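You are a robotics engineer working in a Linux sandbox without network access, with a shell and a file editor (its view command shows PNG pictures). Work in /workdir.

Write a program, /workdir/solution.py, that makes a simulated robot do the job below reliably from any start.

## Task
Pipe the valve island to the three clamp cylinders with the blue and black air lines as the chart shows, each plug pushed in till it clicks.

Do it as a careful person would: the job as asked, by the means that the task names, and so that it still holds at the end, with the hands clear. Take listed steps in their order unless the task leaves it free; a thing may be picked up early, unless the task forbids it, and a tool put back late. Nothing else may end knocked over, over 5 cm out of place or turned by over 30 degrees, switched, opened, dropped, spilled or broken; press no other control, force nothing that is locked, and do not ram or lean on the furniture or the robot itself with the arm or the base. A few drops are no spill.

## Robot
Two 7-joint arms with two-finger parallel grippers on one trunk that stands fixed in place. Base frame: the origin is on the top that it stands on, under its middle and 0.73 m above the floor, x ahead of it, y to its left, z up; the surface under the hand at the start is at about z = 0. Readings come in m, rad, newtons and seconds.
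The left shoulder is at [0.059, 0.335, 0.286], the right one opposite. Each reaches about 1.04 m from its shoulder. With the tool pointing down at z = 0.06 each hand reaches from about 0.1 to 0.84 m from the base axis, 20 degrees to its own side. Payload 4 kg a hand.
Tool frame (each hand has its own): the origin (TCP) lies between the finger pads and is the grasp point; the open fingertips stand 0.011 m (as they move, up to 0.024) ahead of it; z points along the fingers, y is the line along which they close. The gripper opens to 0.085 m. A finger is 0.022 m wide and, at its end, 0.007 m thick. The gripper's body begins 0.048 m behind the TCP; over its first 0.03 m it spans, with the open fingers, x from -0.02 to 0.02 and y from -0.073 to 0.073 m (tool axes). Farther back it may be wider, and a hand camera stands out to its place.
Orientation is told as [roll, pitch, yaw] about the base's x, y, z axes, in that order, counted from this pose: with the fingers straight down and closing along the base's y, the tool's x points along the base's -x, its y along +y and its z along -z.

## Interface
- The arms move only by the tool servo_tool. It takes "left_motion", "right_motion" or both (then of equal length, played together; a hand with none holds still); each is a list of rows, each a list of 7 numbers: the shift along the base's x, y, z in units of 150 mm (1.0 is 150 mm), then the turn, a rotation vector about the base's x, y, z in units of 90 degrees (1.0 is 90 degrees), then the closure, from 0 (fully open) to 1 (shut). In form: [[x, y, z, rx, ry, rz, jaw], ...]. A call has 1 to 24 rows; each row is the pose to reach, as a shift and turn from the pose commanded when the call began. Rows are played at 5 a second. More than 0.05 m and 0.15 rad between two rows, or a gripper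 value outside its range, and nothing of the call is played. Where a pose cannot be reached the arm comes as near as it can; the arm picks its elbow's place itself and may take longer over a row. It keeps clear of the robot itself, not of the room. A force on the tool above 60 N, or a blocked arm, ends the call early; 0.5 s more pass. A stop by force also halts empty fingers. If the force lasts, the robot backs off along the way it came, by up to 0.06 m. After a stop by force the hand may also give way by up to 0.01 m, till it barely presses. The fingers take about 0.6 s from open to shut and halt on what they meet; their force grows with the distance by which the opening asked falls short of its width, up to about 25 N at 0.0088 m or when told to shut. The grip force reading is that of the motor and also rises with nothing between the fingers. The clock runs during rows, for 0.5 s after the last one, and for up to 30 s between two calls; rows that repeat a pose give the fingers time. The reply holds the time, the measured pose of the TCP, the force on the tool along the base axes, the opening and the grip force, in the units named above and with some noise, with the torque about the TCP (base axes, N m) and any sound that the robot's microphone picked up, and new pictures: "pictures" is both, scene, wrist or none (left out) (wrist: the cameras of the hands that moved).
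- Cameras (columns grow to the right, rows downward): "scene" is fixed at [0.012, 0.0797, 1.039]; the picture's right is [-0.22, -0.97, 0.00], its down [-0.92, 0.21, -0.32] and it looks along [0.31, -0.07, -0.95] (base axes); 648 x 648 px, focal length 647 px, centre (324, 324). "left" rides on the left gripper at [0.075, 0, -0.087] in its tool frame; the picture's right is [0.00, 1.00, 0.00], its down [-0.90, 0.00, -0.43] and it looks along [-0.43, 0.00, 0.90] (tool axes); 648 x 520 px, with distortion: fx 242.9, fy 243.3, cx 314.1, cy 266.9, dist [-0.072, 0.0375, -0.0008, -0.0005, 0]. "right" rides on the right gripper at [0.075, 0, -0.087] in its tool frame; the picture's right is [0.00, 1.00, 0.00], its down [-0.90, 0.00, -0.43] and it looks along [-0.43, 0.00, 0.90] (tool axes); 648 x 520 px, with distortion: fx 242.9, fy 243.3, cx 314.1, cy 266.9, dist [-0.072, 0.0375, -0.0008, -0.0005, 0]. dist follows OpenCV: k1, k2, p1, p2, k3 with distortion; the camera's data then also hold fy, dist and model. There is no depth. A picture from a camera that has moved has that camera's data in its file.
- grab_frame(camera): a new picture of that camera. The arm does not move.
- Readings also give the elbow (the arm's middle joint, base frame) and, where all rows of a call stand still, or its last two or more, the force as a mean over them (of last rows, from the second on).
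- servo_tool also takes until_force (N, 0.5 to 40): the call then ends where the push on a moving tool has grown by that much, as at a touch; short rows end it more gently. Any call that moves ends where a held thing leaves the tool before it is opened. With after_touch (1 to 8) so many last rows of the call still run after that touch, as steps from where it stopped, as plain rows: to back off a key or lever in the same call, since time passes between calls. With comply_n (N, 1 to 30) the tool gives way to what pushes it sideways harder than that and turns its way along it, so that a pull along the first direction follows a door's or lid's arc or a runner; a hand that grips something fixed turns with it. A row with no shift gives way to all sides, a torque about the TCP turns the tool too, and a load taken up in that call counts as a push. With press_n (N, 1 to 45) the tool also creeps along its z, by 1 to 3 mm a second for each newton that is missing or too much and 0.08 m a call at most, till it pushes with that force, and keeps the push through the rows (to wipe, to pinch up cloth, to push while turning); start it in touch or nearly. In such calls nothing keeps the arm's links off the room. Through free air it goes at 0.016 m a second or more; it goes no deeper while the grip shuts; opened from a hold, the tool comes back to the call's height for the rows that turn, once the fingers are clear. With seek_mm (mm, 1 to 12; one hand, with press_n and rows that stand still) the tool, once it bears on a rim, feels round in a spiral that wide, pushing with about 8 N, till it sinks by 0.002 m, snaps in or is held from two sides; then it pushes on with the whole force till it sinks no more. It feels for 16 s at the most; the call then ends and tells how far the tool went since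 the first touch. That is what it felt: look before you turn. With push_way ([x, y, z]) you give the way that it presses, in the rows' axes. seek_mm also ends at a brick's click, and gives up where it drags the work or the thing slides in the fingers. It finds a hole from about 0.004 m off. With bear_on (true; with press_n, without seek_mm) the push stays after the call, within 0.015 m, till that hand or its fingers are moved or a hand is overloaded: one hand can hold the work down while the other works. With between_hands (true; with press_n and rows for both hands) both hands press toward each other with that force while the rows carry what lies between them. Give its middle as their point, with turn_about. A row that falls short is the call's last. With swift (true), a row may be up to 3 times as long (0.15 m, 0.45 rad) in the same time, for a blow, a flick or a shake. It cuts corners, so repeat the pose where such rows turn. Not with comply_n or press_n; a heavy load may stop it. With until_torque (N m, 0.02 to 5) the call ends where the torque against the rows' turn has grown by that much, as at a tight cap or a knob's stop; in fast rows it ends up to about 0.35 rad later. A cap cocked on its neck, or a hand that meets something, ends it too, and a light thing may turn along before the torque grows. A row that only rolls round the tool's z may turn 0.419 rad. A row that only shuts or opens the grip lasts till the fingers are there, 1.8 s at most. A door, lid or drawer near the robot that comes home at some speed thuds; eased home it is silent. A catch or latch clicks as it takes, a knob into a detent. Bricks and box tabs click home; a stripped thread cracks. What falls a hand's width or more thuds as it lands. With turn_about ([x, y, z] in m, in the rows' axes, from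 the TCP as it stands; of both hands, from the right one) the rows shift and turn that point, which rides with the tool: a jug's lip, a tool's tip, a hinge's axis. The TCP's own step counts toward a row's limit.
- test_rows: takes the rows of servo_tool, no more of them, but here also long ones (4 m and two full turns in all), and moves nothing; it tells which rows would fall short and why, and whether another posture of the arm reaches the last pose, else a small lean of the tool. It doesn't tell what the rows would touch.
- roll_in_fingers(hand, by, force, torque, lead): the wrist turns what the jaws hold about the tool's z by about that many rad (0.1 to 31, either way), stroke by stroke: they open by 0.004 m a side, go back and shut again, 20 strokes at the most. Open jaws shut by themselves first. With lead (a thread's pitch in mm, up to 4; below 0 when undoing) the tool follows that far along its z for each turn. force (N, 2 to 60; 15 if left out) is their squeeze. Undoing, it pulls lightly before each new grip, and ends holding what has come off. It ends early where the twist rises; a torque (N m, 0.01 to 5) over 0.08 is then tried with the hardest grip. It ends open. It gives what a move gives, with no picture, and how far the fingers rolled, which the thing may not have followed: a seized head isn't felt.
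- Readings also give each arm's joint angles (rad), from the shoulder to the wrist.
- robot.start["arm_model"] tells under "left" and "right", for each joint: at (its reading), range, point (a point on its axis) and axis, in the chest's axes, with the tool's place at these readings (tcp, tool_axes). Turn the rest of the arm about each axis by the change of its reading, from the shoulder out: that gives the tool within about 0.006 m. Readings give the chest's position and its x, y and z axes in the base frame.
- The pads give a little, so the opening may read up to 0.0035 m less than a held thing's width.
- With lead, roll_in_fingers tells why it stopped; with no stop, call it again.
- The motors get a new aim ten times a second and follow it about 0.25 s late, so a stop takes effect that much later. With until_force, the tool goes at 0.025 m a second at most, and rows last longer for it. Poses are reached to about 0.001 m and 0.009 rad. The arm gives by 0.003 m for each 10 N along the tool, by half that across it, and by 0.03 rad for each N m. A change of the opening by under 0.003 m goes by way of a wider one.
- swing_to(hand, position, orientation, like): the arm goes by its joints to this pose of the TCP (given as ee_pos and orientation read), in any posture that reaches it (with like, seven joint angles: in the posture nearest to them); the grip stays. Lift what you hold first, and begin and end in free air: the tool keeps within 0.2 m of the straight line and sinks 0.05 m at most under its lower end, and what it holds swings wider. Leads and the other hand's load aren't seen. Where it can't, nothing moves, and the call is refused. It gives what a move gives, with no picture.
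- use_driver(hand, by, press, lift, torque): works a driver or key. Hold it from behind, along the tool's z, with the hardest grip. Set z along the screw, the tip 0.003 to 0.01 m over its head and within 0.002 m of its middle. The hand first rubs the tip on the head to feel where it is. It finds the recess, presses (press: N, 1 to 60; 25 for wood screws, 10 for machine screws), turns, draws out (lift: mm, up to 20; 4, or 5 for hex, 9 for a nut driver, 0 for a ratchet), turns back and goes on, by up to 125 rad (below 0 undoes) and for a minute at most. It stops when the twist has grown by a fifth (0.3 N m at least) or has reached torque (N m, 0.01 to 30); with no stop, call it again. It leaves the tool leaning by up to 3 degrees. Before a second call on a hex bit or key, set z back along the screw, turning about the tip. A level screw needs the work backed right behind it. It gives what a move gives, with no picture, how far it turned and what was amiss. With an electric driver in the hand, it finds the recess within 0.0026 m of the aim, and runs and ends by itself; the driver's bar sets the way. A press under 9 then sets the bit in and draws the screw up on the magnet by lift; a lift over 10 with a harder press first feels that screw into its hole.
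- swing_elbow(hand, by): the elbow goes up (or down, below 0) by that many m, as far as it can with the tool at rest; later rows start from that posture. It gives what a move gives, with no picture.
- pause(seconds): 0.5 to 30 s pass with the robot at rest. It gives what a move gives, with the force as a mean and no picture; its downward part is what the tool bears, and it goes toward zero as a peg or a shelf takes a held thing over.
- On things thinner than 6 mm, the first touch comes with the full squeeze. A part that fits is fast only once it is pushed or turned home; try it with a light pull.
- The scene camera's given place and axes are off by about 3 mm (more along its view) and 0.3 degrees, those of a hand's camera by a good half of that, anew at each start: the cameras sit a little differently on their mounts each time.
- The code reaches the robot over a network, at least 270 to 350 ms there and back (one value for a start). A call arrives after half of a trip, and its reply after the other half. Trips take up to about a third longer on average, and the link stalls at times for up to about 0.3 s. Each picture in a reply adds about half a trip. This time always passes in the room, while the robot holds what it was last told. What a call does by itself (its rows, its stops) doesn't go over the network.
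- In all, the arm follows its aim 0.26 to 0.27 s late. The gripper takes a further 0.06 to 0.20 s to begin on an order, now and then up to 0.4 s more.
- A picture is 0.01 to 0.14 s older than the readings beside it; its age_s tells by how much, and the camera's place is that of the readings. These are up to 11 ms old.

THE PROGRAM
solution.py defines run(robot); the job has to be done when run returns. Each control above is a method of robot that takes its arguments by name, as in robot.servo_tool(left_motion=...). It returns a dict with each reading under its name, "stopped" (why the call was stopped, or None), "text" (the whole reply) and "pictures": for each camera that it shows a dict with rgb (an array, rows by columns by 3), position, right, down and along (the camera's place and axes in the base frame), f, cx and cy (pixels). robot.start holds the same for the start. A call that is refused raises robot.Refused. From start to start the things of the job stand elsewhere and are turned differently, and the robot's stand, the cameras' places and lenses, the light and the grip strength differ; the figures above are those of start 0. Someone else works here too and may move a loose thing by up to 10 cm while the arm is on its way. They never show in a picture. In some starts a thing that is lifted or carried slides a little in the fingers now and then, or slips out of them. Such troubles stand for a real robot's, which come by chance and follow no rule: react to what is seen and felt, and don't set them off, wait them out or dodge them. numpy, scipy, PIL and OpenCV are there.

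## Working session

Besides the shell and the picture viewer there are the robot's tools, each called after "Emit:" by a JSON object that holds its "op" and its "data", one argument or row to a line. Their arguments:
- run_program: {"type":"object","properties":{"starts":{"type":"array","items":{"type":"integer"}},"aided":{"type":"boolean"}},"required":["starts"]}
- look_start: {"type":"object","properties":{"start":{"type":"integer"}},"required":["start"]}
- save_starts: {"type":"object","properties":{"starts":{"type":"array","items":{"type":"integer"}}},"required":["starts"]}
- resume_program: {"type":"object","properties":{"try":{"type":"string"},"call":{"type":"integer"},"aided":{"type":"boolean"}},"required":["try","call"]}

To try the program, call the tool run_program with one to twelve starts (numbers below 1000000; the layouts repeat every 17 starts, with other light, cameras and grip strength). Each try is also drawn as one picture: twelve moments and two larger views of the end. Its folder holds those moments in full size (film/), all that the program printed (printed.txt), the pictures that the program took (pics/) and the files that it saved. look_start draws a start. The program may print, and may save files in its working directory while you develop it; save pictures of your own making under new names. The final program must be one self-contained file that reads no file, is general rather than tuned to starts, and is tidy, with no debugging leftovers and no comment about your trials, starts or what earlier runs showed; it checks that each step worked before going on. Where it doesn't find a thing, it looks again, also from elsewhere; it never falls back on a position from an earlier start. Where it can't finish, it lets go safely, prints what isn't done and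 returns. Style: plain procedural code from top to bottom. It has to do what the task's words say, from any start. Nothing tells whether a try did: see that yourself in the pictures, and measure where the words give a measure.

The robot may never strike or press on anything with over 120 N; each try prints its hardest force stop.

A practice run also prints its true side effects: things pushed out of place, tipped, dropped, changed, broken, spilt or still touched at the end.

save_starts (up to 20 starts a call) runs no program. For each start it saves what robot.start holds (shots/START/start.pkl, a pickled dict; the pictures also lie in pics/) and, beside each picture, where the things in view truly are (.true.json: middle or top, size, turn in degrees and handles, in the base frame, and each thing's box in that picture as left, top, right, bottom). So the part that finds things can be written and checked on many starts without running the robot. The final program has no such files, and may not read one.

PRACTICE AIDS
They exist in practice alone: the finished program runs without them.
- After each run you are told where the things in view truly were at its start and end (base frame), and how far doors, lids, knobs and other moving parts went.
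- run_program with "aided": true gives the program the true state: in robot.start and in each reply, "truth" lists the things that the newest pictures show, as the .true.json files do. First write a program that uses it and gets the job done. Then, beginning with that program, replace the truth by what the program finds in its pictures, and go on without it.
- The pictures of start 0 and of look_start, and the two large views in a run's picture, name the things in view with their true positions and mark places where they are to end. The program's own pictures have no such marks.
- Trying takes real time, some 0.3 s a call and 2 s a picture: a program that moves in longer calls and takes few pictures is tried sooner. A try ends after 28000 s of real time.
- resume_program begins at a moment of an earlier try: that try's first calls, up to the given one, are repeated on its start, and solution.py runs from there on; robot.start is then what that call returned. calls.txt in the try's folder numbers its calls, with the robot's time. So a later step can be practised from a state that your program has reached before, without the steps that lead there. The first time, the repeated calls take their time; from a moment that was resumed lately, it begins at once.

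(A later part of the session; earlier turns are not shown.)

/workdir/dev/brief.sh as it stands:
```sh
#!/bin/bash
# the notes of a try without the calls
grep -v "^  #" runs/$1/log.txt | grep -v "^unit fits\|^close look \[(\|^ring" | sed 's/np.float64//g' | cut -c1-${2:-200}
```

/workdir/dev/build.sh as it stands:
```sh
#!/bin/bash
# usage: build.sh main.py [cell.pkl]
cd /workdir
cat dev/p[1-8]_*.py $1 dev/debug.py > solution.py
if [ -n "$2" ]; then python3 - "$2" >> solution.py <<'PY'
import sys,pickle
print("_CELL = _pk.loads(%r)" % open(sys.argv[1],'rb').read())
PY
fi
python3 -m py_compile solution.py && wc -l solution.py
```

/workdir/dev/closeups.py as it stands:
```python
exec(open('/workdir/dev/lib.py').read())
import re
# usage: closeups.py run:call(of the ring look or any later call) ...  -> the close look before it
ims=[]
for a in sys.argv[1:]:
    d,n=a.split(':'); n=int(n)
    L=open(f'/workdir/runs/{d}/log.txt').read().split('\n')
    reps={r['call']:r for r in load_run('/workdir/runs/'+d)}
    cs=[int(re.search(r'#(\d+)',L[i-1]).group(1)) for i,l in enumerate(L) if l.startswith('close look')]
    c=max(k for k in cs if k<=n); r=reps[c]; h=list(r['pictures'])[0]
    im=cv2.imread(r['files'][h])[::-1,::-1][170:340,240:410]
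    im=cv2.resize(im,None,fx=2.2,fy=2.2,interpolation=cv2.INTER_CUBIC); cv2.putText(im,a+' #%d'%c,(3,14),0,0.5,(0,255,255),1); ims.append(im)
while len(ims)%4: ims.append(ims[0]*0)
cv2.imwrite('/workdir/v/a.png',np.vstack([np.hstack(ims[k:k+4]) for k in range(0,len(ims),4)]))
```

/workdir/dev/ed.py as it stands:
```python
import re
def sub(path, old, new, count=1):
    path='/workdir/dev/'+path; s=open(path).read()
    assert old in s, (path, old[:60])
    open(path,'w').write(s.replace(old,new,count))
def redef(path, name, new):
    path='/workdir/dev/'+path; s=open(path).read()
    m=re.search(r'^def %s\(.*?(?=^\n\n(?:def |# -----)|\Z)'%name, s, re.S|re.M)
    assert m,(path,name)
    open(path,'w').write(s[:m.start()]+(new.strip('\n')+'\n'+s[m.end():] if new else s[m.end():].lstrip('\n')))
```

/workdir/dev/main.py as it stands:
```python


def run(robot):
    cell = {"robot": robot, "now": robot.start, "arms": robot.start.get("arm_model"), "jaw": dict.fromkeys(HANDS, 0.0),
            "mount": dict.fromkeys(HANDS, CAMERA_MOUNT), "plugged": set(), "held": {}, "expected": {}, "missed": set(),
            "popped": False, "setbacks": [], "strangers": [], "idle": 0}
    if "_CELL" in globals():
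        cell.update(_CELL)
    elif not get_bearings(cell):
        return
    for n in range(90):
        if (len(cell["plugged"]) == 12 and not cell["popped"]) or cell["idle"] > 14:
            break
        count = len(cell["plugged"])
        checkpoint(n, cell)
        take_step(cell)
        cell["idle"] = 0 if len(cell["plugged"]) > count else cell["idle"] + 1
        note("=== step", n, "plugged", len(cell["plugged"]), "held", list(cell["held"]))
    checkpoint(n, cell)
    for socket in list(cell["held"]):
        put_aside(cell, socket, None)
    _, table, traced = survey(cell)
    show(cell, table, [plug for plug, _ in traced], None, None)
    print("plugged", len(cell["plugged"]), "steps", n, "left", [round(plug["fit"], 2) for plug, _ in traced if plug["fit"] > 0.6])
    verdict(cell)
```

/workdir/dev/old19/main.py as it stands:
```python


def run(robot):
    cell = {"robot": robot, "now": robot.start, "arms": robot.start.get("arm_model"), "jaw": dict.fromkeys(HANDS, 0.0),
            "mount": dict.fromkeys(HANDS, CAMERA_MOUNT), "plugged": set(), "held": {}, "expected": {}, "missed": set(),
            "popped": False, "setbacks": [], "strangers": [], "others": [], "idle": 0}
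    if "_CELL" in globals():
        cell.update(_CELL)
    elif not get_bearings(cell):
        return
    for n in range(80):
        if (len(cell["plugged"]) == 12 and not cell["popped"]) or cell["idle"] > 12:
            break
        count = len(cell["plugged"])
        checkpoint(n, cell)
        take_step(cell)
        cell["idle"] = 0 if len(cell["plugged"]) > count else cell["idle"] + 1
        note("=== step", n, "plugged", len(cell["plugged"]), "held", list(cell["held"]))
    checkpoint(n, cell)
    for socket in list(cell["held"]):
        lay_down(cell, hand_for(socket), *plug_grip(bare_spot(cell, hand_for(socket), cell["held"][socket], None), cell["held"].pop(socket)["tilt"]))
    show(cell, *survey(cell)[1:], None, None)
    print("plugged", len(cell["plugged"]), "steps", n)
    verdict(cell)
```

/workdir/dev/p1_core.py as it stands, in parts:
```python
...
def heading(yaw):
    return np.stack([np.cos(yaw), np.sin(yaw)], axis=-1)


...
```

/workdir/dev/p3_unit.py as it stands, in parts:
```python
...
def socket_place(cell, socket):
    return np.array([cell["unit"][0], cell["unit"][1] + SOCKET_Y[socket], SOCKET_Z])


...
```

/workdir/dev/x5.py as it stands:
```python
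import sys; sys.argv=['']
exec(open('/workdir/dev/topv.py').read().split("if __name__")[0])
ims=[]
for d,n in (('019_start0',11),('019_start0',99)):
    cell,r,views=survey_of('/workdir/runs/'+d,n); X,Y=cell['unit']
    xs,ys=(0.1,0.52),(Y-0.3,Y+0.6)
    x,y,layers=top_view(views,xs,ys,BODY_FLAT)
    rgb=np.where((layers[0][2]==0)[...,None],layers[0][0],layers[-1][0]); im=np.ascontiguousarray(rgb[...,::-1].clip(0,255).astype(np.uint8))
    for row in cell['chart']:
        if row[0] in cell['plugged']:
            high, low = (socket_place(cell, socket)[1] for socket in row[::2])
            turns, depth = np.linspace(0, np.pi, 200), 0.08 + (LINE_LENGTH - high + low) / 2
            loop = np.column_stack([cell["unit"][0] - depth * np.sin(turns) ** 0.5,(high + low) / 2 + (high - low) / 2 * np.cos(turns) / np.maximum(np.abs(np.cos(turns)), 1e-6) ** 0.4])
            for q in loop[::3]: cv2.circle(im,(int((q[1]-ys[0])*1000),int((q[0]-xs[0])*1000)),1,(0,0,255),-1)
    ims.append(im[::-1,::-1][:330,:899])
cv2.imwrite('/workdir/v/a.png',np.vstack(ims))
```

View /workdir/v/a.png

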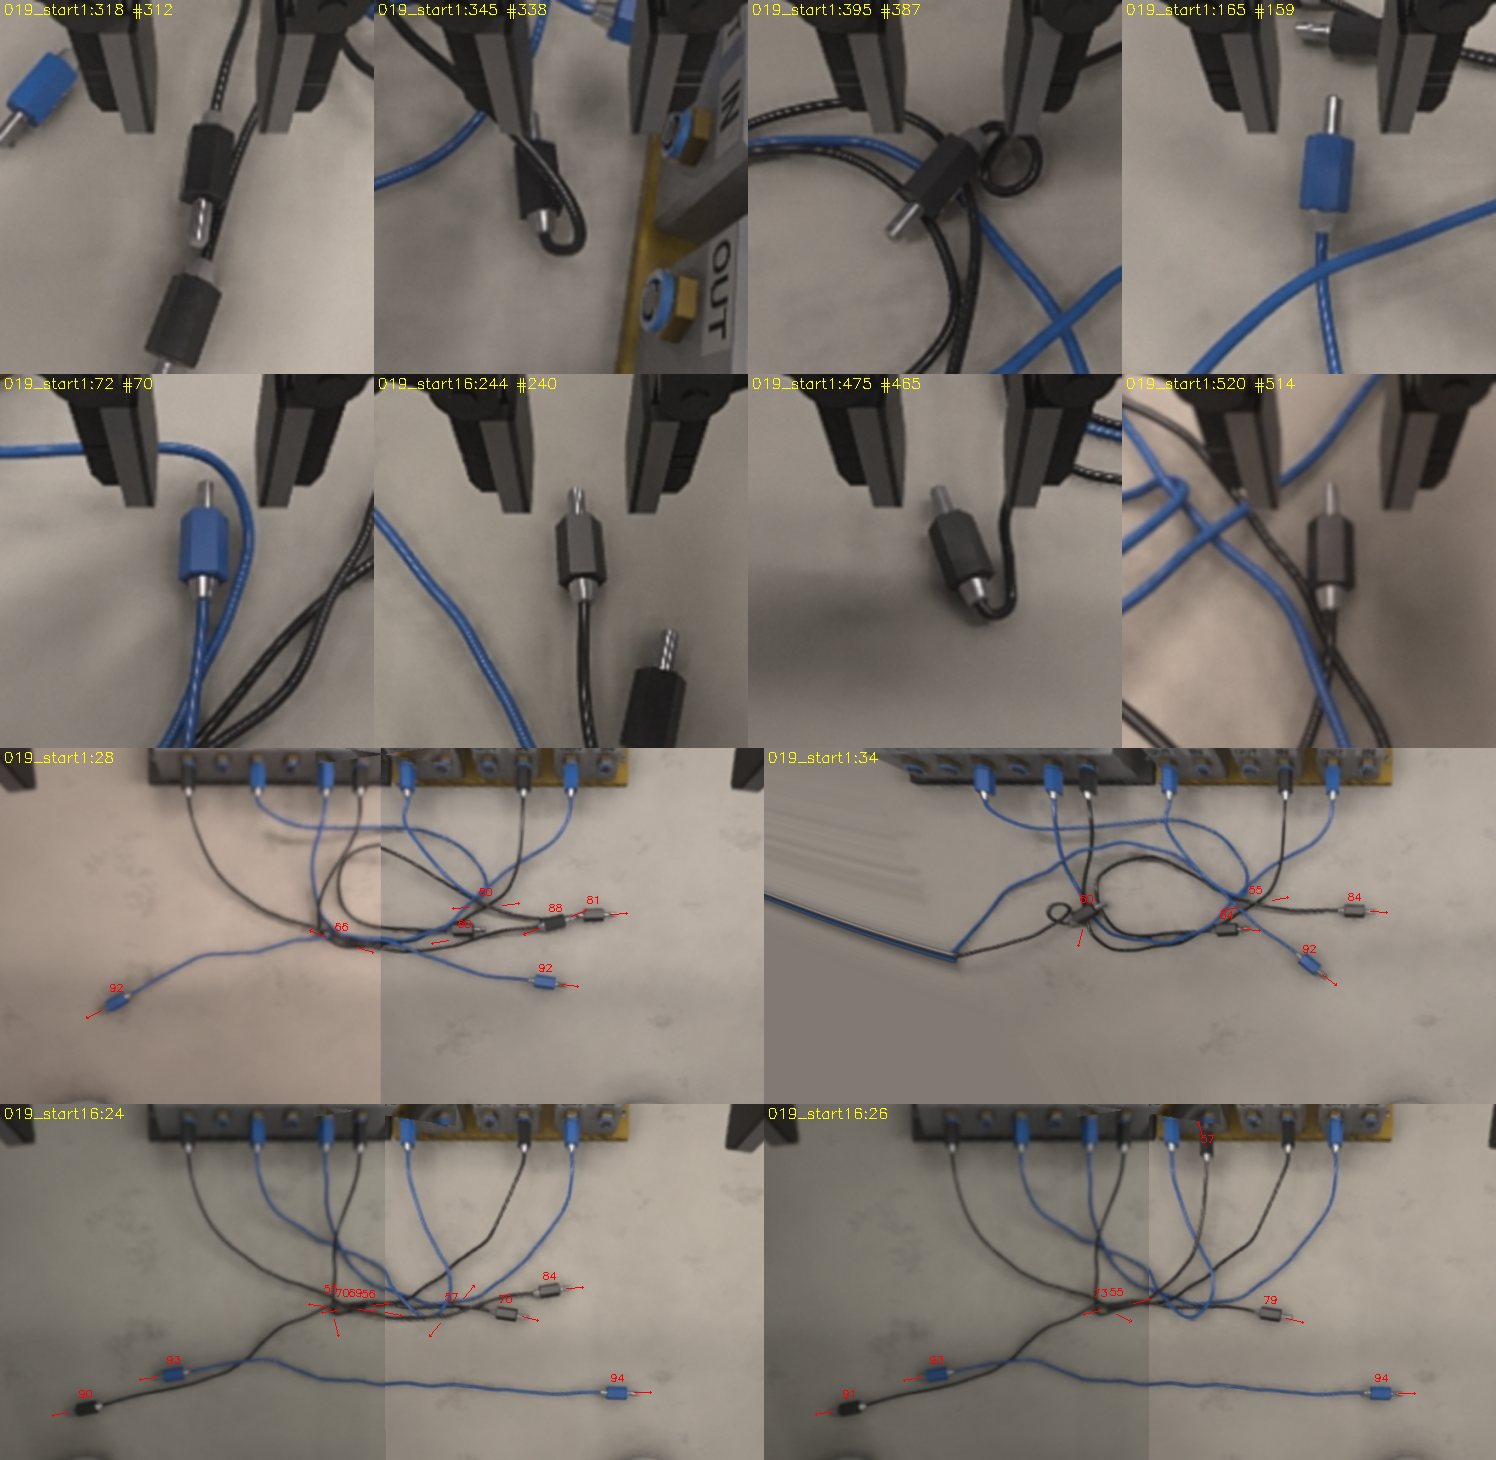

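```bash
cd /workdir; sed -i "s/(('019_start0',11),('019_start0',99))/(('019_start0',12),('019_start0',99))/" dev/x5.py; python3 dev/x5.py
```

```text
(no output)
```

View /workdir/v/a.png

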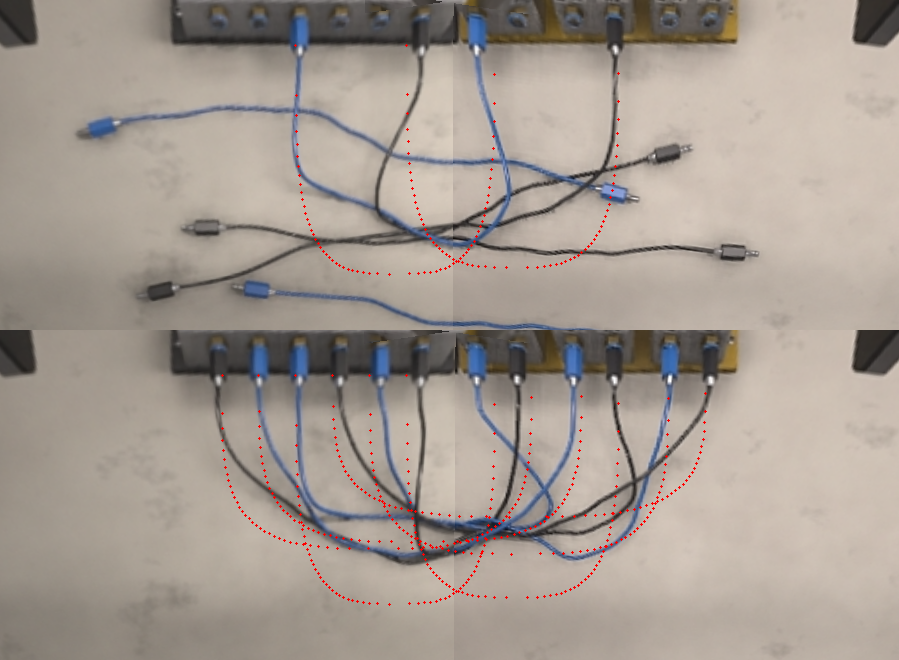

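```bash
cd /workdir; python3 - <<'EOF'
exec(open('/workdir/dev/ed.py').read())
redef('p7_plan.py','overhang','''
def overhang(cell, row, places):
    """About how many of these places on the table the loop of this row's line would lie across."""
    high, low = (socket_place(cell, socket)[1] for socket in row[::2])
    loop = heading(np.linspace(np.pi / 2, 3 * np.pi / 2, 80)) * (0.15, (high - low) / 2) + (cell["unit"][0] - 0.05, (high + low) / 2)
    return sum(np.exp(-(np.linalg.norm(loop - place, axis=1).min() / 0.035) ** 2) for place in places)
''')
EOF
dev/build.sh dev/main.py
```

```text
1197 solution.py
```

Emit:
{"op": "run_program", "data": {
  "starts": [0,1,14,16],
  "aided": true
}}

```text
start 0: the program ran to its end; ended at 806 s after 341 calls; force stops 0; side effects: none; picture: runs/021_start0/film.png
truly, at the start (base frame, m): blue air line middle [0.194, -0.091, 0.003]; blue air plug middle [0.232, 0.176, 0.007], turned -8.0 degrees; blue air plug middle [0.155, -0.358, 0.007], turned 172.0 degrees; black air line middle [0.389, 0.07, 0.003]; black air plug middle [0.321, 0.33, 0.007], turned 12.0 degrees; black air plug middle [0.438, -0.193, 0.007], turned -180.0 degrees; black air line middle [0.278, -0.044, 0.003]; black air plug middle [0.293, 0.226, 0.007], turned 2.0 degrees; black air plug middle [0.267, -0.313, 0.007], turned 177.0 degrees; blue air line middle [0.384, 0.067, 0.003]; blue air plug middle [0.392, 0.33, 0.007], turned 16.0 degrees; blue air plug middle [0.326, -0.194, 0.007], turned 164.0 degrees; black air line middle [0.303, 0.013, 0.003]; black air plug middle [0.229, 0.272, 0.007], turned 11.0 degrees; black air plug middle [0.369, -0.248, 0.007], turned -164.0 degrees; blue air line middle [0.403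, -0.074, 0.004]
truly, at the end (base frame, m): blue air line middle [0.347, -0.089, 0.021]; blue air plug middle [0.47, 0.057, 0.042], turned -90.0 degrees; blue air plug middle [0.47, -0.242, 0.042], turned -90.0 degrees; black air line middle [0.353, 0.048, 0.014]; black air plug middle [0.47, 0.205, 0.042], turned -90.0 degrees; black air plug middle [0.47, -0.104, 0.042], turned -90.0 degrees; black air line middle [0.363, -0.092, 0.025]; black air plug middle [0.47, 0.094, 0.042], turned -90.0 degrees; black air plug middle [0.47, -0.279, 0.042], turned -90.0 degrees; blue air line middle [0.354, 0.013, 0.016]; blue air plug middle [0.47, 0.168, 0.042], turned -90.0 degrees; blue air plug middle [0.47, -0.154, 0.042], turned -90.0 degrees; black air line middle [0.335, -0.086, 0.017]; black air plug middle [0.47, 0.02, 0.042], turned -90.0 degrees; black air plug middle [0.47, -0.192, 0.042], turned -90.0 degrees; blue air line middle [0.341, 0.019, 0.019]
plugged 12 steps 37 left []
lines right 5 of 5

start 1: the program ran to its end; ended at 1166 s after 496 calls; force stops 0; side effects: none; picture: runs/021_start1/film.png
truly, at the start (base frame, m): blue air line middle [0.263, 0.043, 0.003]; blue air plug middle [0.218, 0.292, 0.007], turned 32.0 degrees; blue air plug middle [0.239, -0.216, 0.007], turned -170.0 degrees; black air line middle [0.33, 0.086, 0.003]; black air plug middle [0.334, 0.356, 0.007], turned 0.0 degrees; black air plug middle [0.327, -0.184, 0.007], turned 179.0 degrees; black air line middle [0.248, -0.064, 0.003]; black air plug middle [0.194, 0.199, 0.007], turned 8.0 degrees; black air plug middle [0.301, -0.328, 0.007], turned -169.0 degrees; blue air line middle [0.387, 0.039, 0.004]; blue air plug middle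 [0.286, 0.284, 0.007], turned 42.0 degrees; blue air plug middle [0.47, -0.216, 0.007], turned -154.0 degrees; black air line middle [0.364, -0.082, 0.003]; black air plug middle [0.371, 0.188, 0.007], turned -1.0 degrees; black air plug middle [0.368, -0.352, 0.007], turned -179.0 degrees; blue air line middle [0.437, -0.028, 0.003]
truly, at the end (base frame, m): blue air line middle [0.356, -0.067, 0.023]; blue air plug middle [0.469, 0.057, 0.042], turned -90.0 degrees; blue air plug middle [0.469, -0.242, 0.042], turned -90.0 degrees; black air line middle [0.339, -0.082, 0.016]; black air plug middle [0.47, 0.02, 0.042], turned -90.0 degrees; black air plug middle [0.47, -0.191, 0.042], turned -90.0 degrees; black air line middle [0.364, -0.091, 0.024]; black air plug middle [0.469, 0.094, 0.042], turned -90.0 degrees; black air plug middle [0.47, -0.279, 0.042], turned -90.0 degrees; blue air line middle [0.366, 0.033, 0.031]; blue air plug middle [0.469, 0.168, 0.042], turned 90.0 degrees; blue air plug middle [0.47, -0.155, 0.042], turned -121.0 degrees; black air line middle [0.351, 0.042, 0.02]; black air plug middle [0.47, 0.205, 0.042], turned -90.0 degrees; black air plug middle [0.469, -0.104, 0.042], turned -90.0 degrees; blue air line middle [0.345, 0.023, 0.017]
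plugged 12 steps 49 left [0.63, 0.63]
lines right 5 of 5

start 14: the program ran to its end; ended at 1155 s after 466 calls; force stops 0; side effects: none; picture: runs/021_start14/film.png
truly, at the start (base frame, m): blue air line middle [0.246, -0.245, 0.004]; blue air plug middle [0.243, 0.024, 0.007], turned 2.0 degrees; blue air plug middle [0.244, -0.514, 0.007], turned 179.0 degrees; black air line middle [0.234, -0.119, 0.003]; black air plug middle [0.278, 0.148, 0.007], turned -9.0 degrees; black air plug middle [0.197, -0.385, 0.007], turned 173.0 degrees; black air line middle [0.352, -0.234, 0.003]; black air plug middle [0.288, 0.027, 0.007], turned 14.0 degrees; black air plug middle [0.417, -0.496, 0.007], turned -166.0 degrees; blue air line middle [0.373, -0.083, 0.003]; blue air plug middle [0.379, 0.186, 0.007], turned -4.0 degrees; blue air plug middle [0.344, -0.351, 0.007], turned 170.0 degrees; black air line middle [0.464, -0.169, 0.003]; black air plug middle [0.464, 0.101, 0.007], turned 0.0 degrees; black air plug middle [0.464, -0.439, 0.007], turned -180.0 degrees; blue air line middle [0.424, -0.047, 0.003]
truly, at the end (base frame, m): blue air line middle [0.237, -0.247, 0.003]; blue air plug middle [0.257, 0.021, 0.007], turned -11.0 degrees; blue air plug middle [0.244, -0.516, 0.007], turned -177.0 degrees; black air line middle [0.232, -0.119, 0.003]; black air plug middle [0.277, 0.146, 0.007], turned -3.0 degrees; black air plug middle [0.197, -0.385, 0.007], turned 174.0 degrees; black air line middle [0.254, -0.171, 0.012]; black air plug middle [0.018, -0.123, 0.007], turned 70.0 degrees; black air plug middle [0.47, -0.292, 0.042], turned -91.0 degrees; blue air line middle [0.365, -0.155, 0.016]; blue air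 plug middle [0.47, -0.043, 0.042], turned -90.0 degrees; blue air plug middle [0.47, -0.342, 0.042], turned -90.0 degrees; black air line middle [0.376, -0.234, 0.021]; black air plug middle [0.345, -0.461, 0.007], turned -15.0 degrees; black air plug middle [0.47, -0.08, 0.042], turned -89.0 degrees; blue air line middle [0.223, -0.024, 0.011]
plugged 4 steps 48 left [0.93, 0.92, 0.9, 0.86, 0.78, 0.75, 0.74]
lines right 1 of 5 [['blue ', '-', '-'], ['black', '-', '-'], ['black', '-', 'B IN'], ['blue ', '5', 'C OUT'], ['black', '-', '6'], ['blue ']]

start 16: the program ran to its end; ended at 728 s after 295 calls; force stops 0; side effects: none; picture: runs/021_start16/film.png
truly, at the start (base frame, m): blue air line middle [0.181, -0.036, 0.003]; blue air plug middle [0.198, 0.232, 0.007], turned -8.0 degrees; blue air plug middle [0.18, -0.305, 0.007], turned 178.0 degrees; black air line middle [0.21, 0.075, 0.003]; black air plug middle [0.162, 0.339, 0.007], turned 5.0 degrees; black air plug middle [0.264, -0.188, 0.007], turned -168.0 degrees; black air line middle [0.269, -0.083, 0.003]; black air plug middle [0.307, 0.184, 0.007], turned -8.0 degrees; black air plug middle [0.233, -0.351, 0.007], turned 173.0 degrees; blue air line middle [0.385, -0.044, 0.005]; blue air plug middle [0.464, 0.213, 0.007], turned -21.0 degrees; blue air plug middle [0.339, -0.308, 0.007], turned 171.0 degrees; black air line middle [0.432, 0.036, 0.003]; black air plug middle [0.41, 0.305, 0.007], turned -1.0 degrees; black air plug middle [0.451, -0.234, 0.007], turned -175.0 degrees; blue air line middle [0.381, 0.035, 0.003]
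truly, at the end (base frame, m): blue air line middle [0.181, -0.036, 0.003]; blue air plug middle [0.198, 0.232, 0.007], turned -8.0 degrees; blue air plug middle [0.18, -0.305, 0.007], turned 178.0 degrees; black air line middle [0.208, 0.074, 0.003]; black air plug middle [0.162, 0.339, 0.007], turned 5.0 degrees; black air plug middle [0.264, -0.188, 0.007], turned -167.0 degrees; black air line middle [0.261, -0.083, 0.003]; black air plug middle [0.317, 0.175, 0.007], turned -22.0 degrees; black air plug middle [0.233, -0.351, 0.007], turned 172.0 degrees; blue air line middle [0.343, -0.006, 0.019]; blue air plug middle [0.47, 0.131, 0.042], turned -90.0 degrees; blue air plug middle [0.47, -0.067, 0.042], turned -90.0 degrees; black air line middle [0.35, -0.056, 0.021]; black air plug middle [0.47, 0.02, 0.042], turned -90.0 degrees; black air plug middle [0.47, -0.191, 0.042], turned -90.0 degrees; blue air line middle [0.32, -0.154, 0.008]
plugged 4 steps 27 left [0.94, 0.93, 0.92, 0.91, 0.9, 0.78, 0.78, 0.74]
lines right 2 of 5 [['blue ', '-', '-'], ['black', '-', '-'], ['black', '-', '-'], ['blue ', '3', 'A OUT'], ['black', '6', 'B IN'], ['blue ']]
```

```bash
cd /workdir; dev/brief.sh 021_start16 210 | grep -v "^survey\|^landing" | head -120
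```

```text
bearings [0.4752, -0.1736] 0.5241 [('1', 'black', 'A IN'), ('2', 'blue', 'B OUT'), ('3', 'blue', 'A OUT'), ('4', 'black', 'C IN'), ('5', 'blue', 'C OUT'), ('6', 'black', 'B IN')] [[-0.9, 0.3, 1.3], [0.1, -0.1, 
first end [(-3.27, ('6', 'B IN'), [0.408, 0.297], 0.87, ((0.0), (0.87), -9, -71, (0.48))), (-3.19, ('B IN', '6'), [0.45, -0.227], 0.91, ((0.87), (0.0), -10, -56, (0.48))), (-3.19, ('A OUT', '3'), [0.339, -0.301
hover left [0.4083, 0.2973] 92 tilt 0 lean 0
grip 0 0 hold [-4.0215, -0.0, 18.592] off [-0.1298, 1.0155, 0.1842] 0.016
=== step 0 plugged 0 held ['6']
second end 6 B IN True near [0.4497, -0.2272] [(0.02, [0.45, -0.231], 0.91, -17), (1.35, [0.45, -0.227], 0.45, None), (1.78, [0.262, -0.181], 0.81, -35)]
hover right [0.45, -0.2307] -91 tilt 0 lean 20
grip 0 20 hold [-4.2111, -0.0, 24.5117] off [0.2029, -0.7099, 0.9554] 0.0139
=== step 1 plugged 0 held ['6', 'B IN']
seat 6 tilt 0 roll 0
depth [0.8262, 0.3827, 0.508] [-13.1, 0.2, 4.7] 0.016 True
=== step 2 plugged 1 held ['B IN']
seat B IN tilt 0 roll 0
depth [-1.3842, -0.1097, 0.2883] [-14.4, 1.3, 3.2] 0.0139 True
=== step 3 plugged 2 held []
first end [(-3.22, ('A OUT', '3'), [0.339, -0.302], 0.91, ((0.0), inf, -14, -29, (0.01))), (-3.18, ('B OUT', '2'), [0.339, -0.302], 0.91, ((0.0), inf, -14, -29, (0.14))), (-3.1, ('A OUT', '3'), [0.397, -0.225],
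hover right [0.339, -0.3016] -98 tilt 0 lean 0
grip 0 0 hold [-3.9472, 0.0, 18.3003] off [-0.3176, -1.0151, -0.1158] 0.016
=== step 4 plugged 2 held ['A OUT']
second end A OUT 3 True near [0.4626, 0.2059] [(0.21, [0.463, 0.208], 0.89, -29), (1.35, [0.463, 0.206], 0.45, None), (1.74, [0.398, -0.23], 0.81, -19)]
stuck A OUT
tow [0.4634, 0.2082] to [0.4157, 0.157] 47 cost 1.0235 hand [0.1531, -0.1249, 0.2169] [0.0879, -0.1949, 0.2573]
=== step 5 plugged 2 held ['A OUT']
second end A OUT 3 True near [0.4157, 0.157] [(0.18, [0.409, 0.119], 0.88, -19), (1.35, [0.416, 0.157], 0.45, None), (1.76, [0.397, -0.233], 0.77, -17)]
hover left [0.4089, 0.1191] 59 tilt 0 lean 0
grip 0 0 hold [-4.48, 0.0, 19.3084] off [0.4558, 0.2932, 0.8842] 0.0159
=== step 6 plugged 2 held ['A OUT', '3']
seat 3 tilt 0 roll 0
depth [0.6847, -0.0623, 0.1916] [-11.6, 2.0, 6.4] 0.0159 True
=== step 7 plugged 3 held ['A OUT']
seat A OUT tilt 0 roll 0
depth [1.4519, 0.5735, -0.7003] [-9.6, -1.5, 3.1] 0.0157 True
=== step 8 plugged 4 held []
first end [(-3.04, ('B OUT', '2'), [0.397, -0.226], 0.92, ((0.0), (0.0), -10, -67, (0.13))), (-3.03, ('2', 'B OUT'), [0.354, 0.296], 0.91, ((0.0), (0.0), -10, -84, (0.13))), (-2.98, ('C OUT', '5'), [0.397, -0.2
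hover right [0.3967, -0.226] -94 tilt 0 lean 0
grip 0 0 hold [-4.5466, 0.0, 18.5992] off [-0.3777, -0.4289, 0.1842] 0.016
=== step 9 plugged 4 held ['B OUT']
second end B OUT 2 True near [0.3537, 0.2961] [(0.0, [0.354, 0.296], 0.91, -24), (1.35, [0.354, 0.296], 0.45, None), (1.71, [0.197, 0.224], 0.94, -26)]
hover left [0.3538, 0.2962] 96 tilt 0 lean 0
grip 0 0 hold [-5.7348, -0.0, 19.5886] off [-0.6681, -0.7649, 1.1842] 0.0161
=== step 10 plugged 4 held ['B OUT', '2']
seat 2 tilt 0 roll 0
depth [1.1395, 0.0043, 0.3114] [-10.5, -1.2, 3.5] 0.0161 True
=== step 11 plugged 5 held ['B OUT']
seat B OUT tilt 0 roll 0
depth [-12.4487, -1.721, 0.1008] [-0.4, 0.5, -0.1] 0.016 False
lay down [0.36, -0.2484]
=== step 12 plugged 5 held []
second end 2 B OUT True near [0.36, -0.2484] [(0.01, [0.361, -0.248], 0.92, -20), (1.35, [0.36, -0.248], 0.45, None), (1.47, [0.352, -0.221], 0.45, None)]
hover right [0.3607, -0.2482] -79 tilt 0 lean 0
grip 0 0 hold [-4.8297, -0.0, 18.672] off [1.0343, 0.0659, 0.2842] 0.016
=== step 13 plugged 5 held ['B OUT']
seat B OUT tilt 0 roll 0
depth [-10.1656, 0.8836, -1.272] [-1.8, 0.1, 0.4] 0.016 False
seek depth [-2.4656, 0.6836, 2.428] False
depth [-2.3656, 0.5836, 2.328] [-0.4, -0.1, -1.2] 0.016 False
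lay down [0.345, -0.2183]
=== step 14 plugged 5 held []
second end 2 B OUT True near [0.345, -0.2183] [(0.01, [0.345, -0.217], 0.92, -19), (1.35, [0.345, -0.218], 0.45, None), (1.49, [0.339, -0.188], 0.45, None)]
hover right [0.3455, -0.2172] -78 tilt 0 lean 0
grip 0 0 hold [-5.3552, 0.0, 18.3] off [-1.22, 0.0661, -0.1158] 0.016
=== step 15 plugged 5 held ['B OUT']
seat B OUT tilt 0 roll 0
depth [-8.9402, 0.0418, 0.6] [-2.2, 0.9, -0.5] 0.016 False
seek depth [-2.5402, 0.9418, 4.0] False
depth [-1.8402, 1.0418, 4.5] [-15.1, -0.9, 5.2] 0.016 False
lay down [0.33, -0.1883]
=== step 16 plugged 5 held []
second end 2 B OUT True near [0.33, -0.1883] [(0.02, [0.329, -0.186], 0.93, -17), (1.32, [0.292, -0.084], 0.56, -35), (1.35, [0.33, -0.188], 0.45, None)]
hover right [0.3289, -0.1863] -69 tilt 0 lean 0
grip 0 0 hold [-4.3774, -0.0, 17.7989] off [1.2834, -0.1809, -0.6158] 0.016
=== step 17 plugged 5 held ['B OUT']
seat B OUT tilt 0 roll 0
depth [-9.5179, 0.266, -0.4989] [-1.2, -0.2, 1.3] 0.016 False
seek depth [-2.3179, 0.466, 4.2011] False
depth [-1.6179, 0.466, 4.5011] [-14.2, 0.9, 5.1] 0.016 False
lay down [0.39, -0.2332]
=== step 18 plugged 5 held []
second end 2 B OUT True near [0.39, -0.2332] [(0.01, [0.39, -0.232], 0.8, -18), (1.35, [0.39, -0.233], 0.45, None), (1.52, [0.382, -0.199], 0.45, None)]
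hover right [0.3902, -0.2322] -78 tilt 0 lean 0
grip 0 0 hold [-5.66, -0.0, 18.9] off [-0.1677, 0.6489, 0.4842] 0.0155
=== step 19 plugged 5 held ['B OUT']
seat B OUT tilt 0 roll 0
depth [-5.0353, 0.3272, -0.2] [-1.7, 0.3, 0.5] 0.0155 False
seek depth [0.0647, 0.5272, 5.6] False
depth [0.1647, 0.6272, 6.0] [-12.2, -0.4, 4.5] 0.0153 False
lay down [0.36, -0.0984]
=== step 20 plugged 5 held []
second end 2 B OUT True near [0.36, -0.0984] [(0.05, [0.364, -0.094], 0.93, -28), (1.35, [0.36, -0.098], 0.45, None), (1.67, [0.405, -0.085], 0.45, None)]
hover right [0.3644, -0.0938] -87 tilt 0 lean 0
grip 0 0 hold [-5.1933, 0.0, 18.3989] off [-0.6057, -0.0041, -0.0158] 0.015
=== step 21 plugged 5 held ['B OUT']
seat B OUT tilt 0 roll 0
depth [-6.402, 0.0267, 0.4011] [-1.0, 0.4, -0.4] 0.015 False
seek depth [-1.902, 0.7267, 4.2011] False
depth [-1.402, 0.8267, 4.5011] [-15.1, -1.3, 5.2] 0.0139 False
lay down [0.39, -0.1284]
=== step 22 plugged 5 held []
second end 2 B OUT True near [0.39, -0.1284] [(0.03, [0.396, -0.13], 0.94, -21), (1.35, [0.39, -0.128], 0.45, None), (1.46, [0.317, 0.02], 0.58, -36)]
hover right [0.3961, -0.1302] -73 tilt 0 lean 0
grip 0 0 hold [-4.9725, 0.0, 17.3] off [-0.5152, -0.2563, -1.1158] 0.0165
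=== step 23 plugged 5 held ['B OUT']
seat B OUT tilt 0 roll 0
depth [-7.7228, 0.145, -1.6] [-1.8, 0.2, -1.2] 0.0165 False
seek depth [1.9772, -2.555, -8.8] False
depth [2.1772, -2.555, -9.3] [-7.8, 0.0, 1.6] 0.0165 False
lay down [0.36, -0.2483]
=== step 24 plugged 5 held []
second end 2 B OUT True near [0.36, -0.2483] [(0.98, [0.362, -0.238], 0.92, -20), (1.65, [0.36, -0.248], 0.45, None), (2.05, [0.318, 0.008], 0.53, -58)]
stuck 2
tow [0.3618, -0.2376] to [0.3618, -0.0376] -90 cost 1.4373 hand [0.3618, 0.2299, 0.1845] [0.3618, 0.4432, 0.2573]
=== step 25 plugged 4 held ['2']
second end 2 B OUT True near [0.3618, -0.0376] [(0.35, [0.286, 0.004], 0.83, -52), (1.33, [0.282, 0.018], 0.54, -59), (1.35, [0.362, -0.038], 0.45, None)]
hover right [0.2865, 0.0035] -87 tilt 0 lean 0
grip 0 0 hold [-4.9258, -0.0, 18.5975] off [1.21, -0.0236, 0.1842] 0.0158
=== step 26 plugged 4 held ['2', 'B OUT']
lay down [0.345, 0.2467]
lay down [0.345, -0.3983]
```

```bash
cd /workdir; cat dev/rings.py; python3 dev/rings.py 021_start16 | head -20
```

```text
exec(open('/workdir/dev/lib.py').read())
import re
def ring_looks(d):
    L=open(f'/workdir/runs/{d}/log.txt').read().split('\n')
    reps={r['call']:r for r in load_run('/workdir/runs/'+d)}
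    step=0
    for i,l in enumerate(L):
        if l.startswith('=== step'): step=int(l.split()[2])+1
        if l.startswith('seat '): socket=l[5:l.index(' tilt')]
        if l.startswith('ring'):
            n=int(re.search(r'#(\d+)',L[i-1]).group(1)); r=reps[n]; h=list(r['pictures'])[0]
            cell=pickle.load(open(f'/workdir/runs/{d}/cell%02d.pkl'%step,'rb'))
            res=[]
            for m in L[i:i+30]:
                if m.startswith('==='): break
                if 'depth' in m or m.startswith('entry'): res.append(m[0]+'%.0f'%float(m.split('[')[1].split(',')[0])+(m.split()[-1][0] if 'depth' in m else ''))
            yield dict(run=d,call=n,r=r,hand=h,cell=cell,socket=socket,grip=cell['held'][socket],res=res)
def true_held(k):
    tcp,turn=tool_pose(k['r'],k['hand']); want=tcp+turn@k['grip']['hold']+(0.0065,0,0)
    ps=[t for t in k['r'].get('truth') or [] if 'plug' in t['name']]
    t=min(ps,key=lambda t:np.linalg.norm(t['centre']-want)) if ps else None
    return (t,(t['centre']-want)*1000) if t and np.linalg.norm(t['centre']-want)<0.02 else (None,None)
if __name__=='__main__':
  ims=[]; first=True
  for d in sys.argv[1:]:
    for k in ring_looks(d):
        t,e=true_held(k)
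        if t and first: print(t); first=False
        im=cv2.imread(k['r']['files'][k['hand']])[::-1,::-1][130:250,290:370]
        im=cv2.resize(im,None,fx=2.2,fy=2.2,interpolation=cv2.INTER_CUBIC)
        for j,s in enumerate(['#%d %s'%(k['call'],' '.join(k['res'])), '' if t is None else '%s y%d'%(np.round(e).astype(int),t['yaw']+90), '' if t is None else str(np.round(np.array(t['size'])*1000).astype(int))]):
            cv2.putText(im,s,(2,(12,242,257)[j]),0,0.4,(0,255,255),1)
        ims.append(im)
  while len(ims)%9: ims.append(ims[0]*0)
  cv2.imwrite('/workdir/v/a.png',np.vstack([np.hstack(ims[k:k+9]) for k in range(0,len(ims),9)]))
{'name': 'black air plug', 'centre': [0.448, 0.019, 0.042], 'size': [0.016, 0.014, 0.038], 'yaw': -90.0, 'tilt': 90, 'foot_top_z': [0.035, 0.049]}
```

View /workdir/v/a.png

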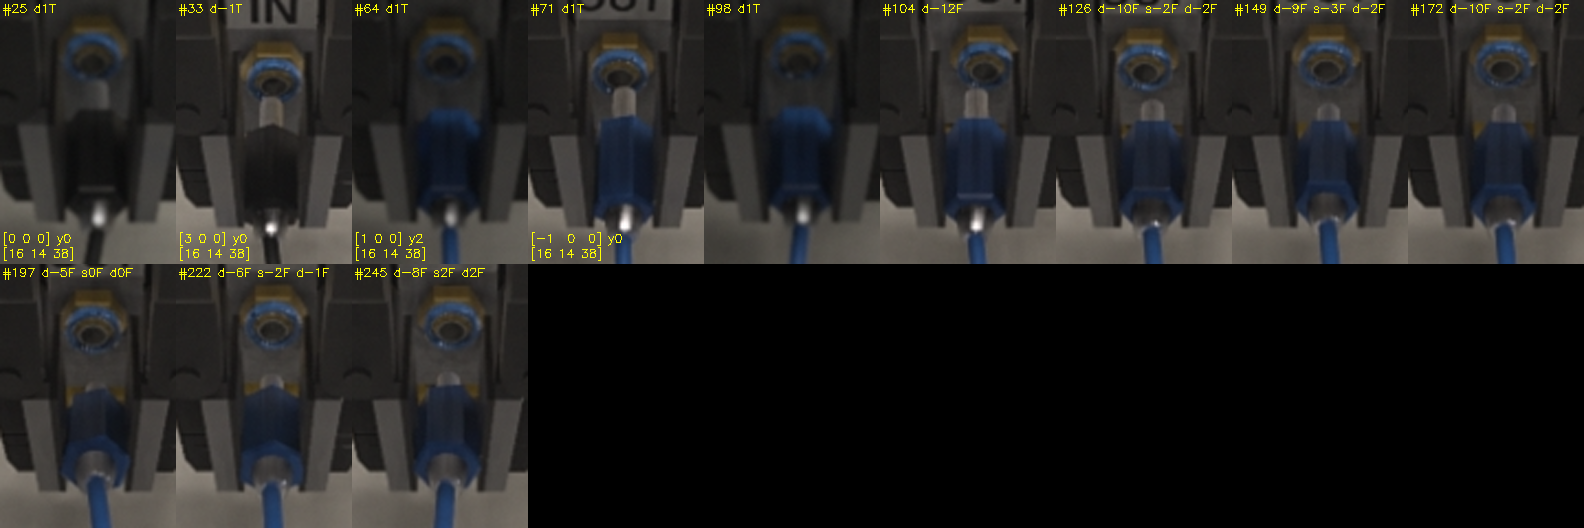

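```bash
cd /workdir; python3 dev/closeups.py 021_start16:90 021_start16:126 021_start16:149 021_start16:172 021_start16:197 021_start16:222 021_start16:245 021_start16:290; awk '/=== step 10/{f=1} f{print} /=== step 13/{exit}' runs/021_start16/log.txt | cut -c1-190
```

```text
=== step 10 plugged 4 held ['B OUT', '2']
  #94 219s (4.6) swing   l p[0.3458, 0.1671, 0.1506] o[0, 0, 52] F[0.0, -0.2, -0.1] g0.0161 e0.29  
  #95 222s (6.3) swing   r p[0.3454, -0.1529, 0.1502] o[0, 0, -52] F[-0.3, -0.1, -1.4] g0.0160 e-0.28  
seat 2 tilt 0 roll 0
  #96 226s (9.2) swing   l p[0.4243, 0.1689, 0.111] o[0, 0, 0] F[0.8, 1.1, -0.2] g0.0161 e0.27  
  #97 227s (2.5) servo   l p[0.4354, 0.1675, 0.062] o[0, 0, 0] F[0.0, -0.1, -0.8] g0.0161 e0.25  
  #98 228s (2.5) servo pic20  l p[0.4357, 0.1675, 0.0617] o[0, 0, 0] F[0.5, -0.8, -0.4] g0.0161 e0.25  
ring [1.384, -0.5308] 0.5293
  #99 232s (6.4) servo  {'until_force': 18} l p[0.4581, 0.1681, 0.0619] o[0, 1, 0] F[-10.5, -1.2, 3.5] g0.0161 e0.26  {'heard': 'snap'}
depth [1.1395, 0.0043, 0.3114] [-10.5, -1.2, 3.5] 0.0161 True
  #100 234s (1.4) servo   l p[0.4581, 0.1681, 0.0619] o[0, 1, 0] F[0.2, -0.6, 0.3] g0.0256 e0.26  
  #101 235s (1.6) servo   l p[0.4631, 0.1683, 0.1429] o[0, 0, 0] F[0.2, -0.1, -0.5] g0.0256 e0.28  
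=== step 11 plugged 5 held ['B OUT']
seat B OUT tilt 0 roll 0
  #102 239s (8.6) swing   r p[0.4248, -0.1547, 0.1105] o[0, 0, 0] F[-0.2, 0.6, 0.0] g0.0160 e-0.26  
  #103 241s (3.1) servo   r p[0.4376, -0.1522, 0.0592] o[0, 0, 0] F[0.6, -0.1, -0.3] g0.0160 e-0.24  
  #104 242s (2.1) servo pic21  r p[0.4376, -0.1521, 0.0597] o[0, 0, 0] F[0.4, 0.8, -0.9] g0.0160 e-0.24  
ring [0.7965, -0.4746] 0.6071
  #105 243s (1.4) servo   r p[0.4371, -0.1552, 0.0607] o[0, 0, 0] F[0.0, 1.0, -1.4] g0.0160 e-0.25  
  #106 246s (5.9) servo  {'until_force': 18} r p[0.4457, -0.1566, 0.0607] o[0, 1, 0] F[-0.4, 0.5, -0.1] g0.0160 e-0.25 STOP row 13 (right hand): FORCE; the commanded pose now lies on t 
depth [-12.4487, -1.721, 0.1008] [-0.4, 0.5, -0.1] 0.016 False
  #107 247s (2.8) servo   r p[0.4378, -0.1553, 0.0624] o[0, 0, 0] F[0.0, 0.7, -0.3] g0.0160 e-0.25  
  #108 249s (3.1) servo   r p[0.4229, -0.1543, 0.11] o[0, 0, 0] F[-0.3, -0.2, 0.6] g0.0160 e-0.26  
  #109 253s (10.3) swing   r p[0.3055, -0.2148, 0.1704] o[0, 0, -74] F[0.0, -0.5, -0.7] g0.0160 e-0.32  
  #110 254s (2.3) servo pic22  r p[0.3056, -0.2147, 0.1702] o[0, 0, -75] F[-0.8, -0.9, -0.9] g0.0160 e-0.32  
survey call 110
lay down [0.36, -0.2484]
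  #111 257s (4.1) swing   r p[0.3585, -0.2434, 0.0799] o[0, 0, -75] F[0.1, 0.1, -0.3] g0.0160 e-0.29  
  #112 260s (4.9) servo  {'until_force': 9} r p[0.3589, -0.244, 0.0275] o[0, 0, -75] F[-0.1, -0.1, 0.1] g0.0160 e-0.28  
  #113 262s (2.2) servo   r p[0.359, -0.2442, 0.0279] o[0, 0, -75] F[-0.5, -0.2, 0.2] g0.0256 e-0.28  
  #114 263s (0.9) servo   r p[0.3588, -0.2437, 0.1072] o[0, 0, -75] F[0.0, 0.5, 0.2] g0.0256 e-0.30  
=== step 12 plugged 5 held []
  #115 265s (1.4) swing   l p[0.305, 0.1871, 0.3201] o[0, 0, 14] F[0.5, 0.1, 0.3] g0.0256 e0.34  
  #116 269s (2.4) swing   r p[0.3051, -0.2335, 0.3205] o[0, 0, -15] F[-0.7, -0.1, 0.1] g0.0256 e-0.34  
  #117 271s (2.7) servo pic23  l p[0.3052, 0.1869, 0.3198] o[0, 0, 14] F[-0.2, 0.2, 0.6] g0.0853 e0.34 r p[0.3052, -0.2335, 0.3202] o[0, 0, -14] F[0.4, -0.1, 0.2] g0.0852 e-0.34  
second end 2 B OUT True near [0.36, -0.2484] [(0.01, [0.361, -0.248], 0.92, -20), (1.35, [0.36, -0.248], 0.45, None), (1.47, [0.352, -0.221], 0.45, None)]
survey call 117
hover right [0.3607, -0.2482] -79 tilt 0 lean 0
  #118 278s (3.5) swing   r p[0.3594, -0.2437, 0.0799] o[0, 0, -79] F[-0.8, -0.6, 0.4] g0.0852 e-0.30  
  #119 279s (2.6) servo pic24  r p[0.3599, -0.2434, 0.0804] o[0, 0, -79] F[-0.3, 0.0, 0.0] g0.0242 e-0.30  
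close look [([0.5, -2.3], 7, 0.86, 0.0)]
landing [29, 27, 25, 22, 20, 17, 0, 17, 20, 22, 25, 27, 29]
  #120 281s (0.9) servo   r p[0.3582, -0.2456, 0.0392] o[0, 0, -72] F[-0.7, -1.0, 0.6] g0.0242 e-0.29  
  #121 282s (1.0) servo  {'until_force': 9} r p[0.3603, -0.2451, 0.0256] o[0, 0, -72] F[0.1, 0.5, -0.7] g0.0242 e-0.29  
  #122 284s (1.3) servo   r p[0.3604, -0.245, 0.0257] o[0, 0, -72] F[-0.5, 1.1, 0.5] g0.0160 e-0.29  
grip 0 0 hold [-4.8297, -0.0, 18.672] off [1.0343, 0.0659, 0.2842] 0.016
  #123 285s (3.0) servo   r p[0.3524, -0.2193, 0.0966] o[0, 0, -72] F[0.4, -0.3, -0.2] g0.0160 e-0.30  
=== step 13 plugged 5 held ['B OUT']
```

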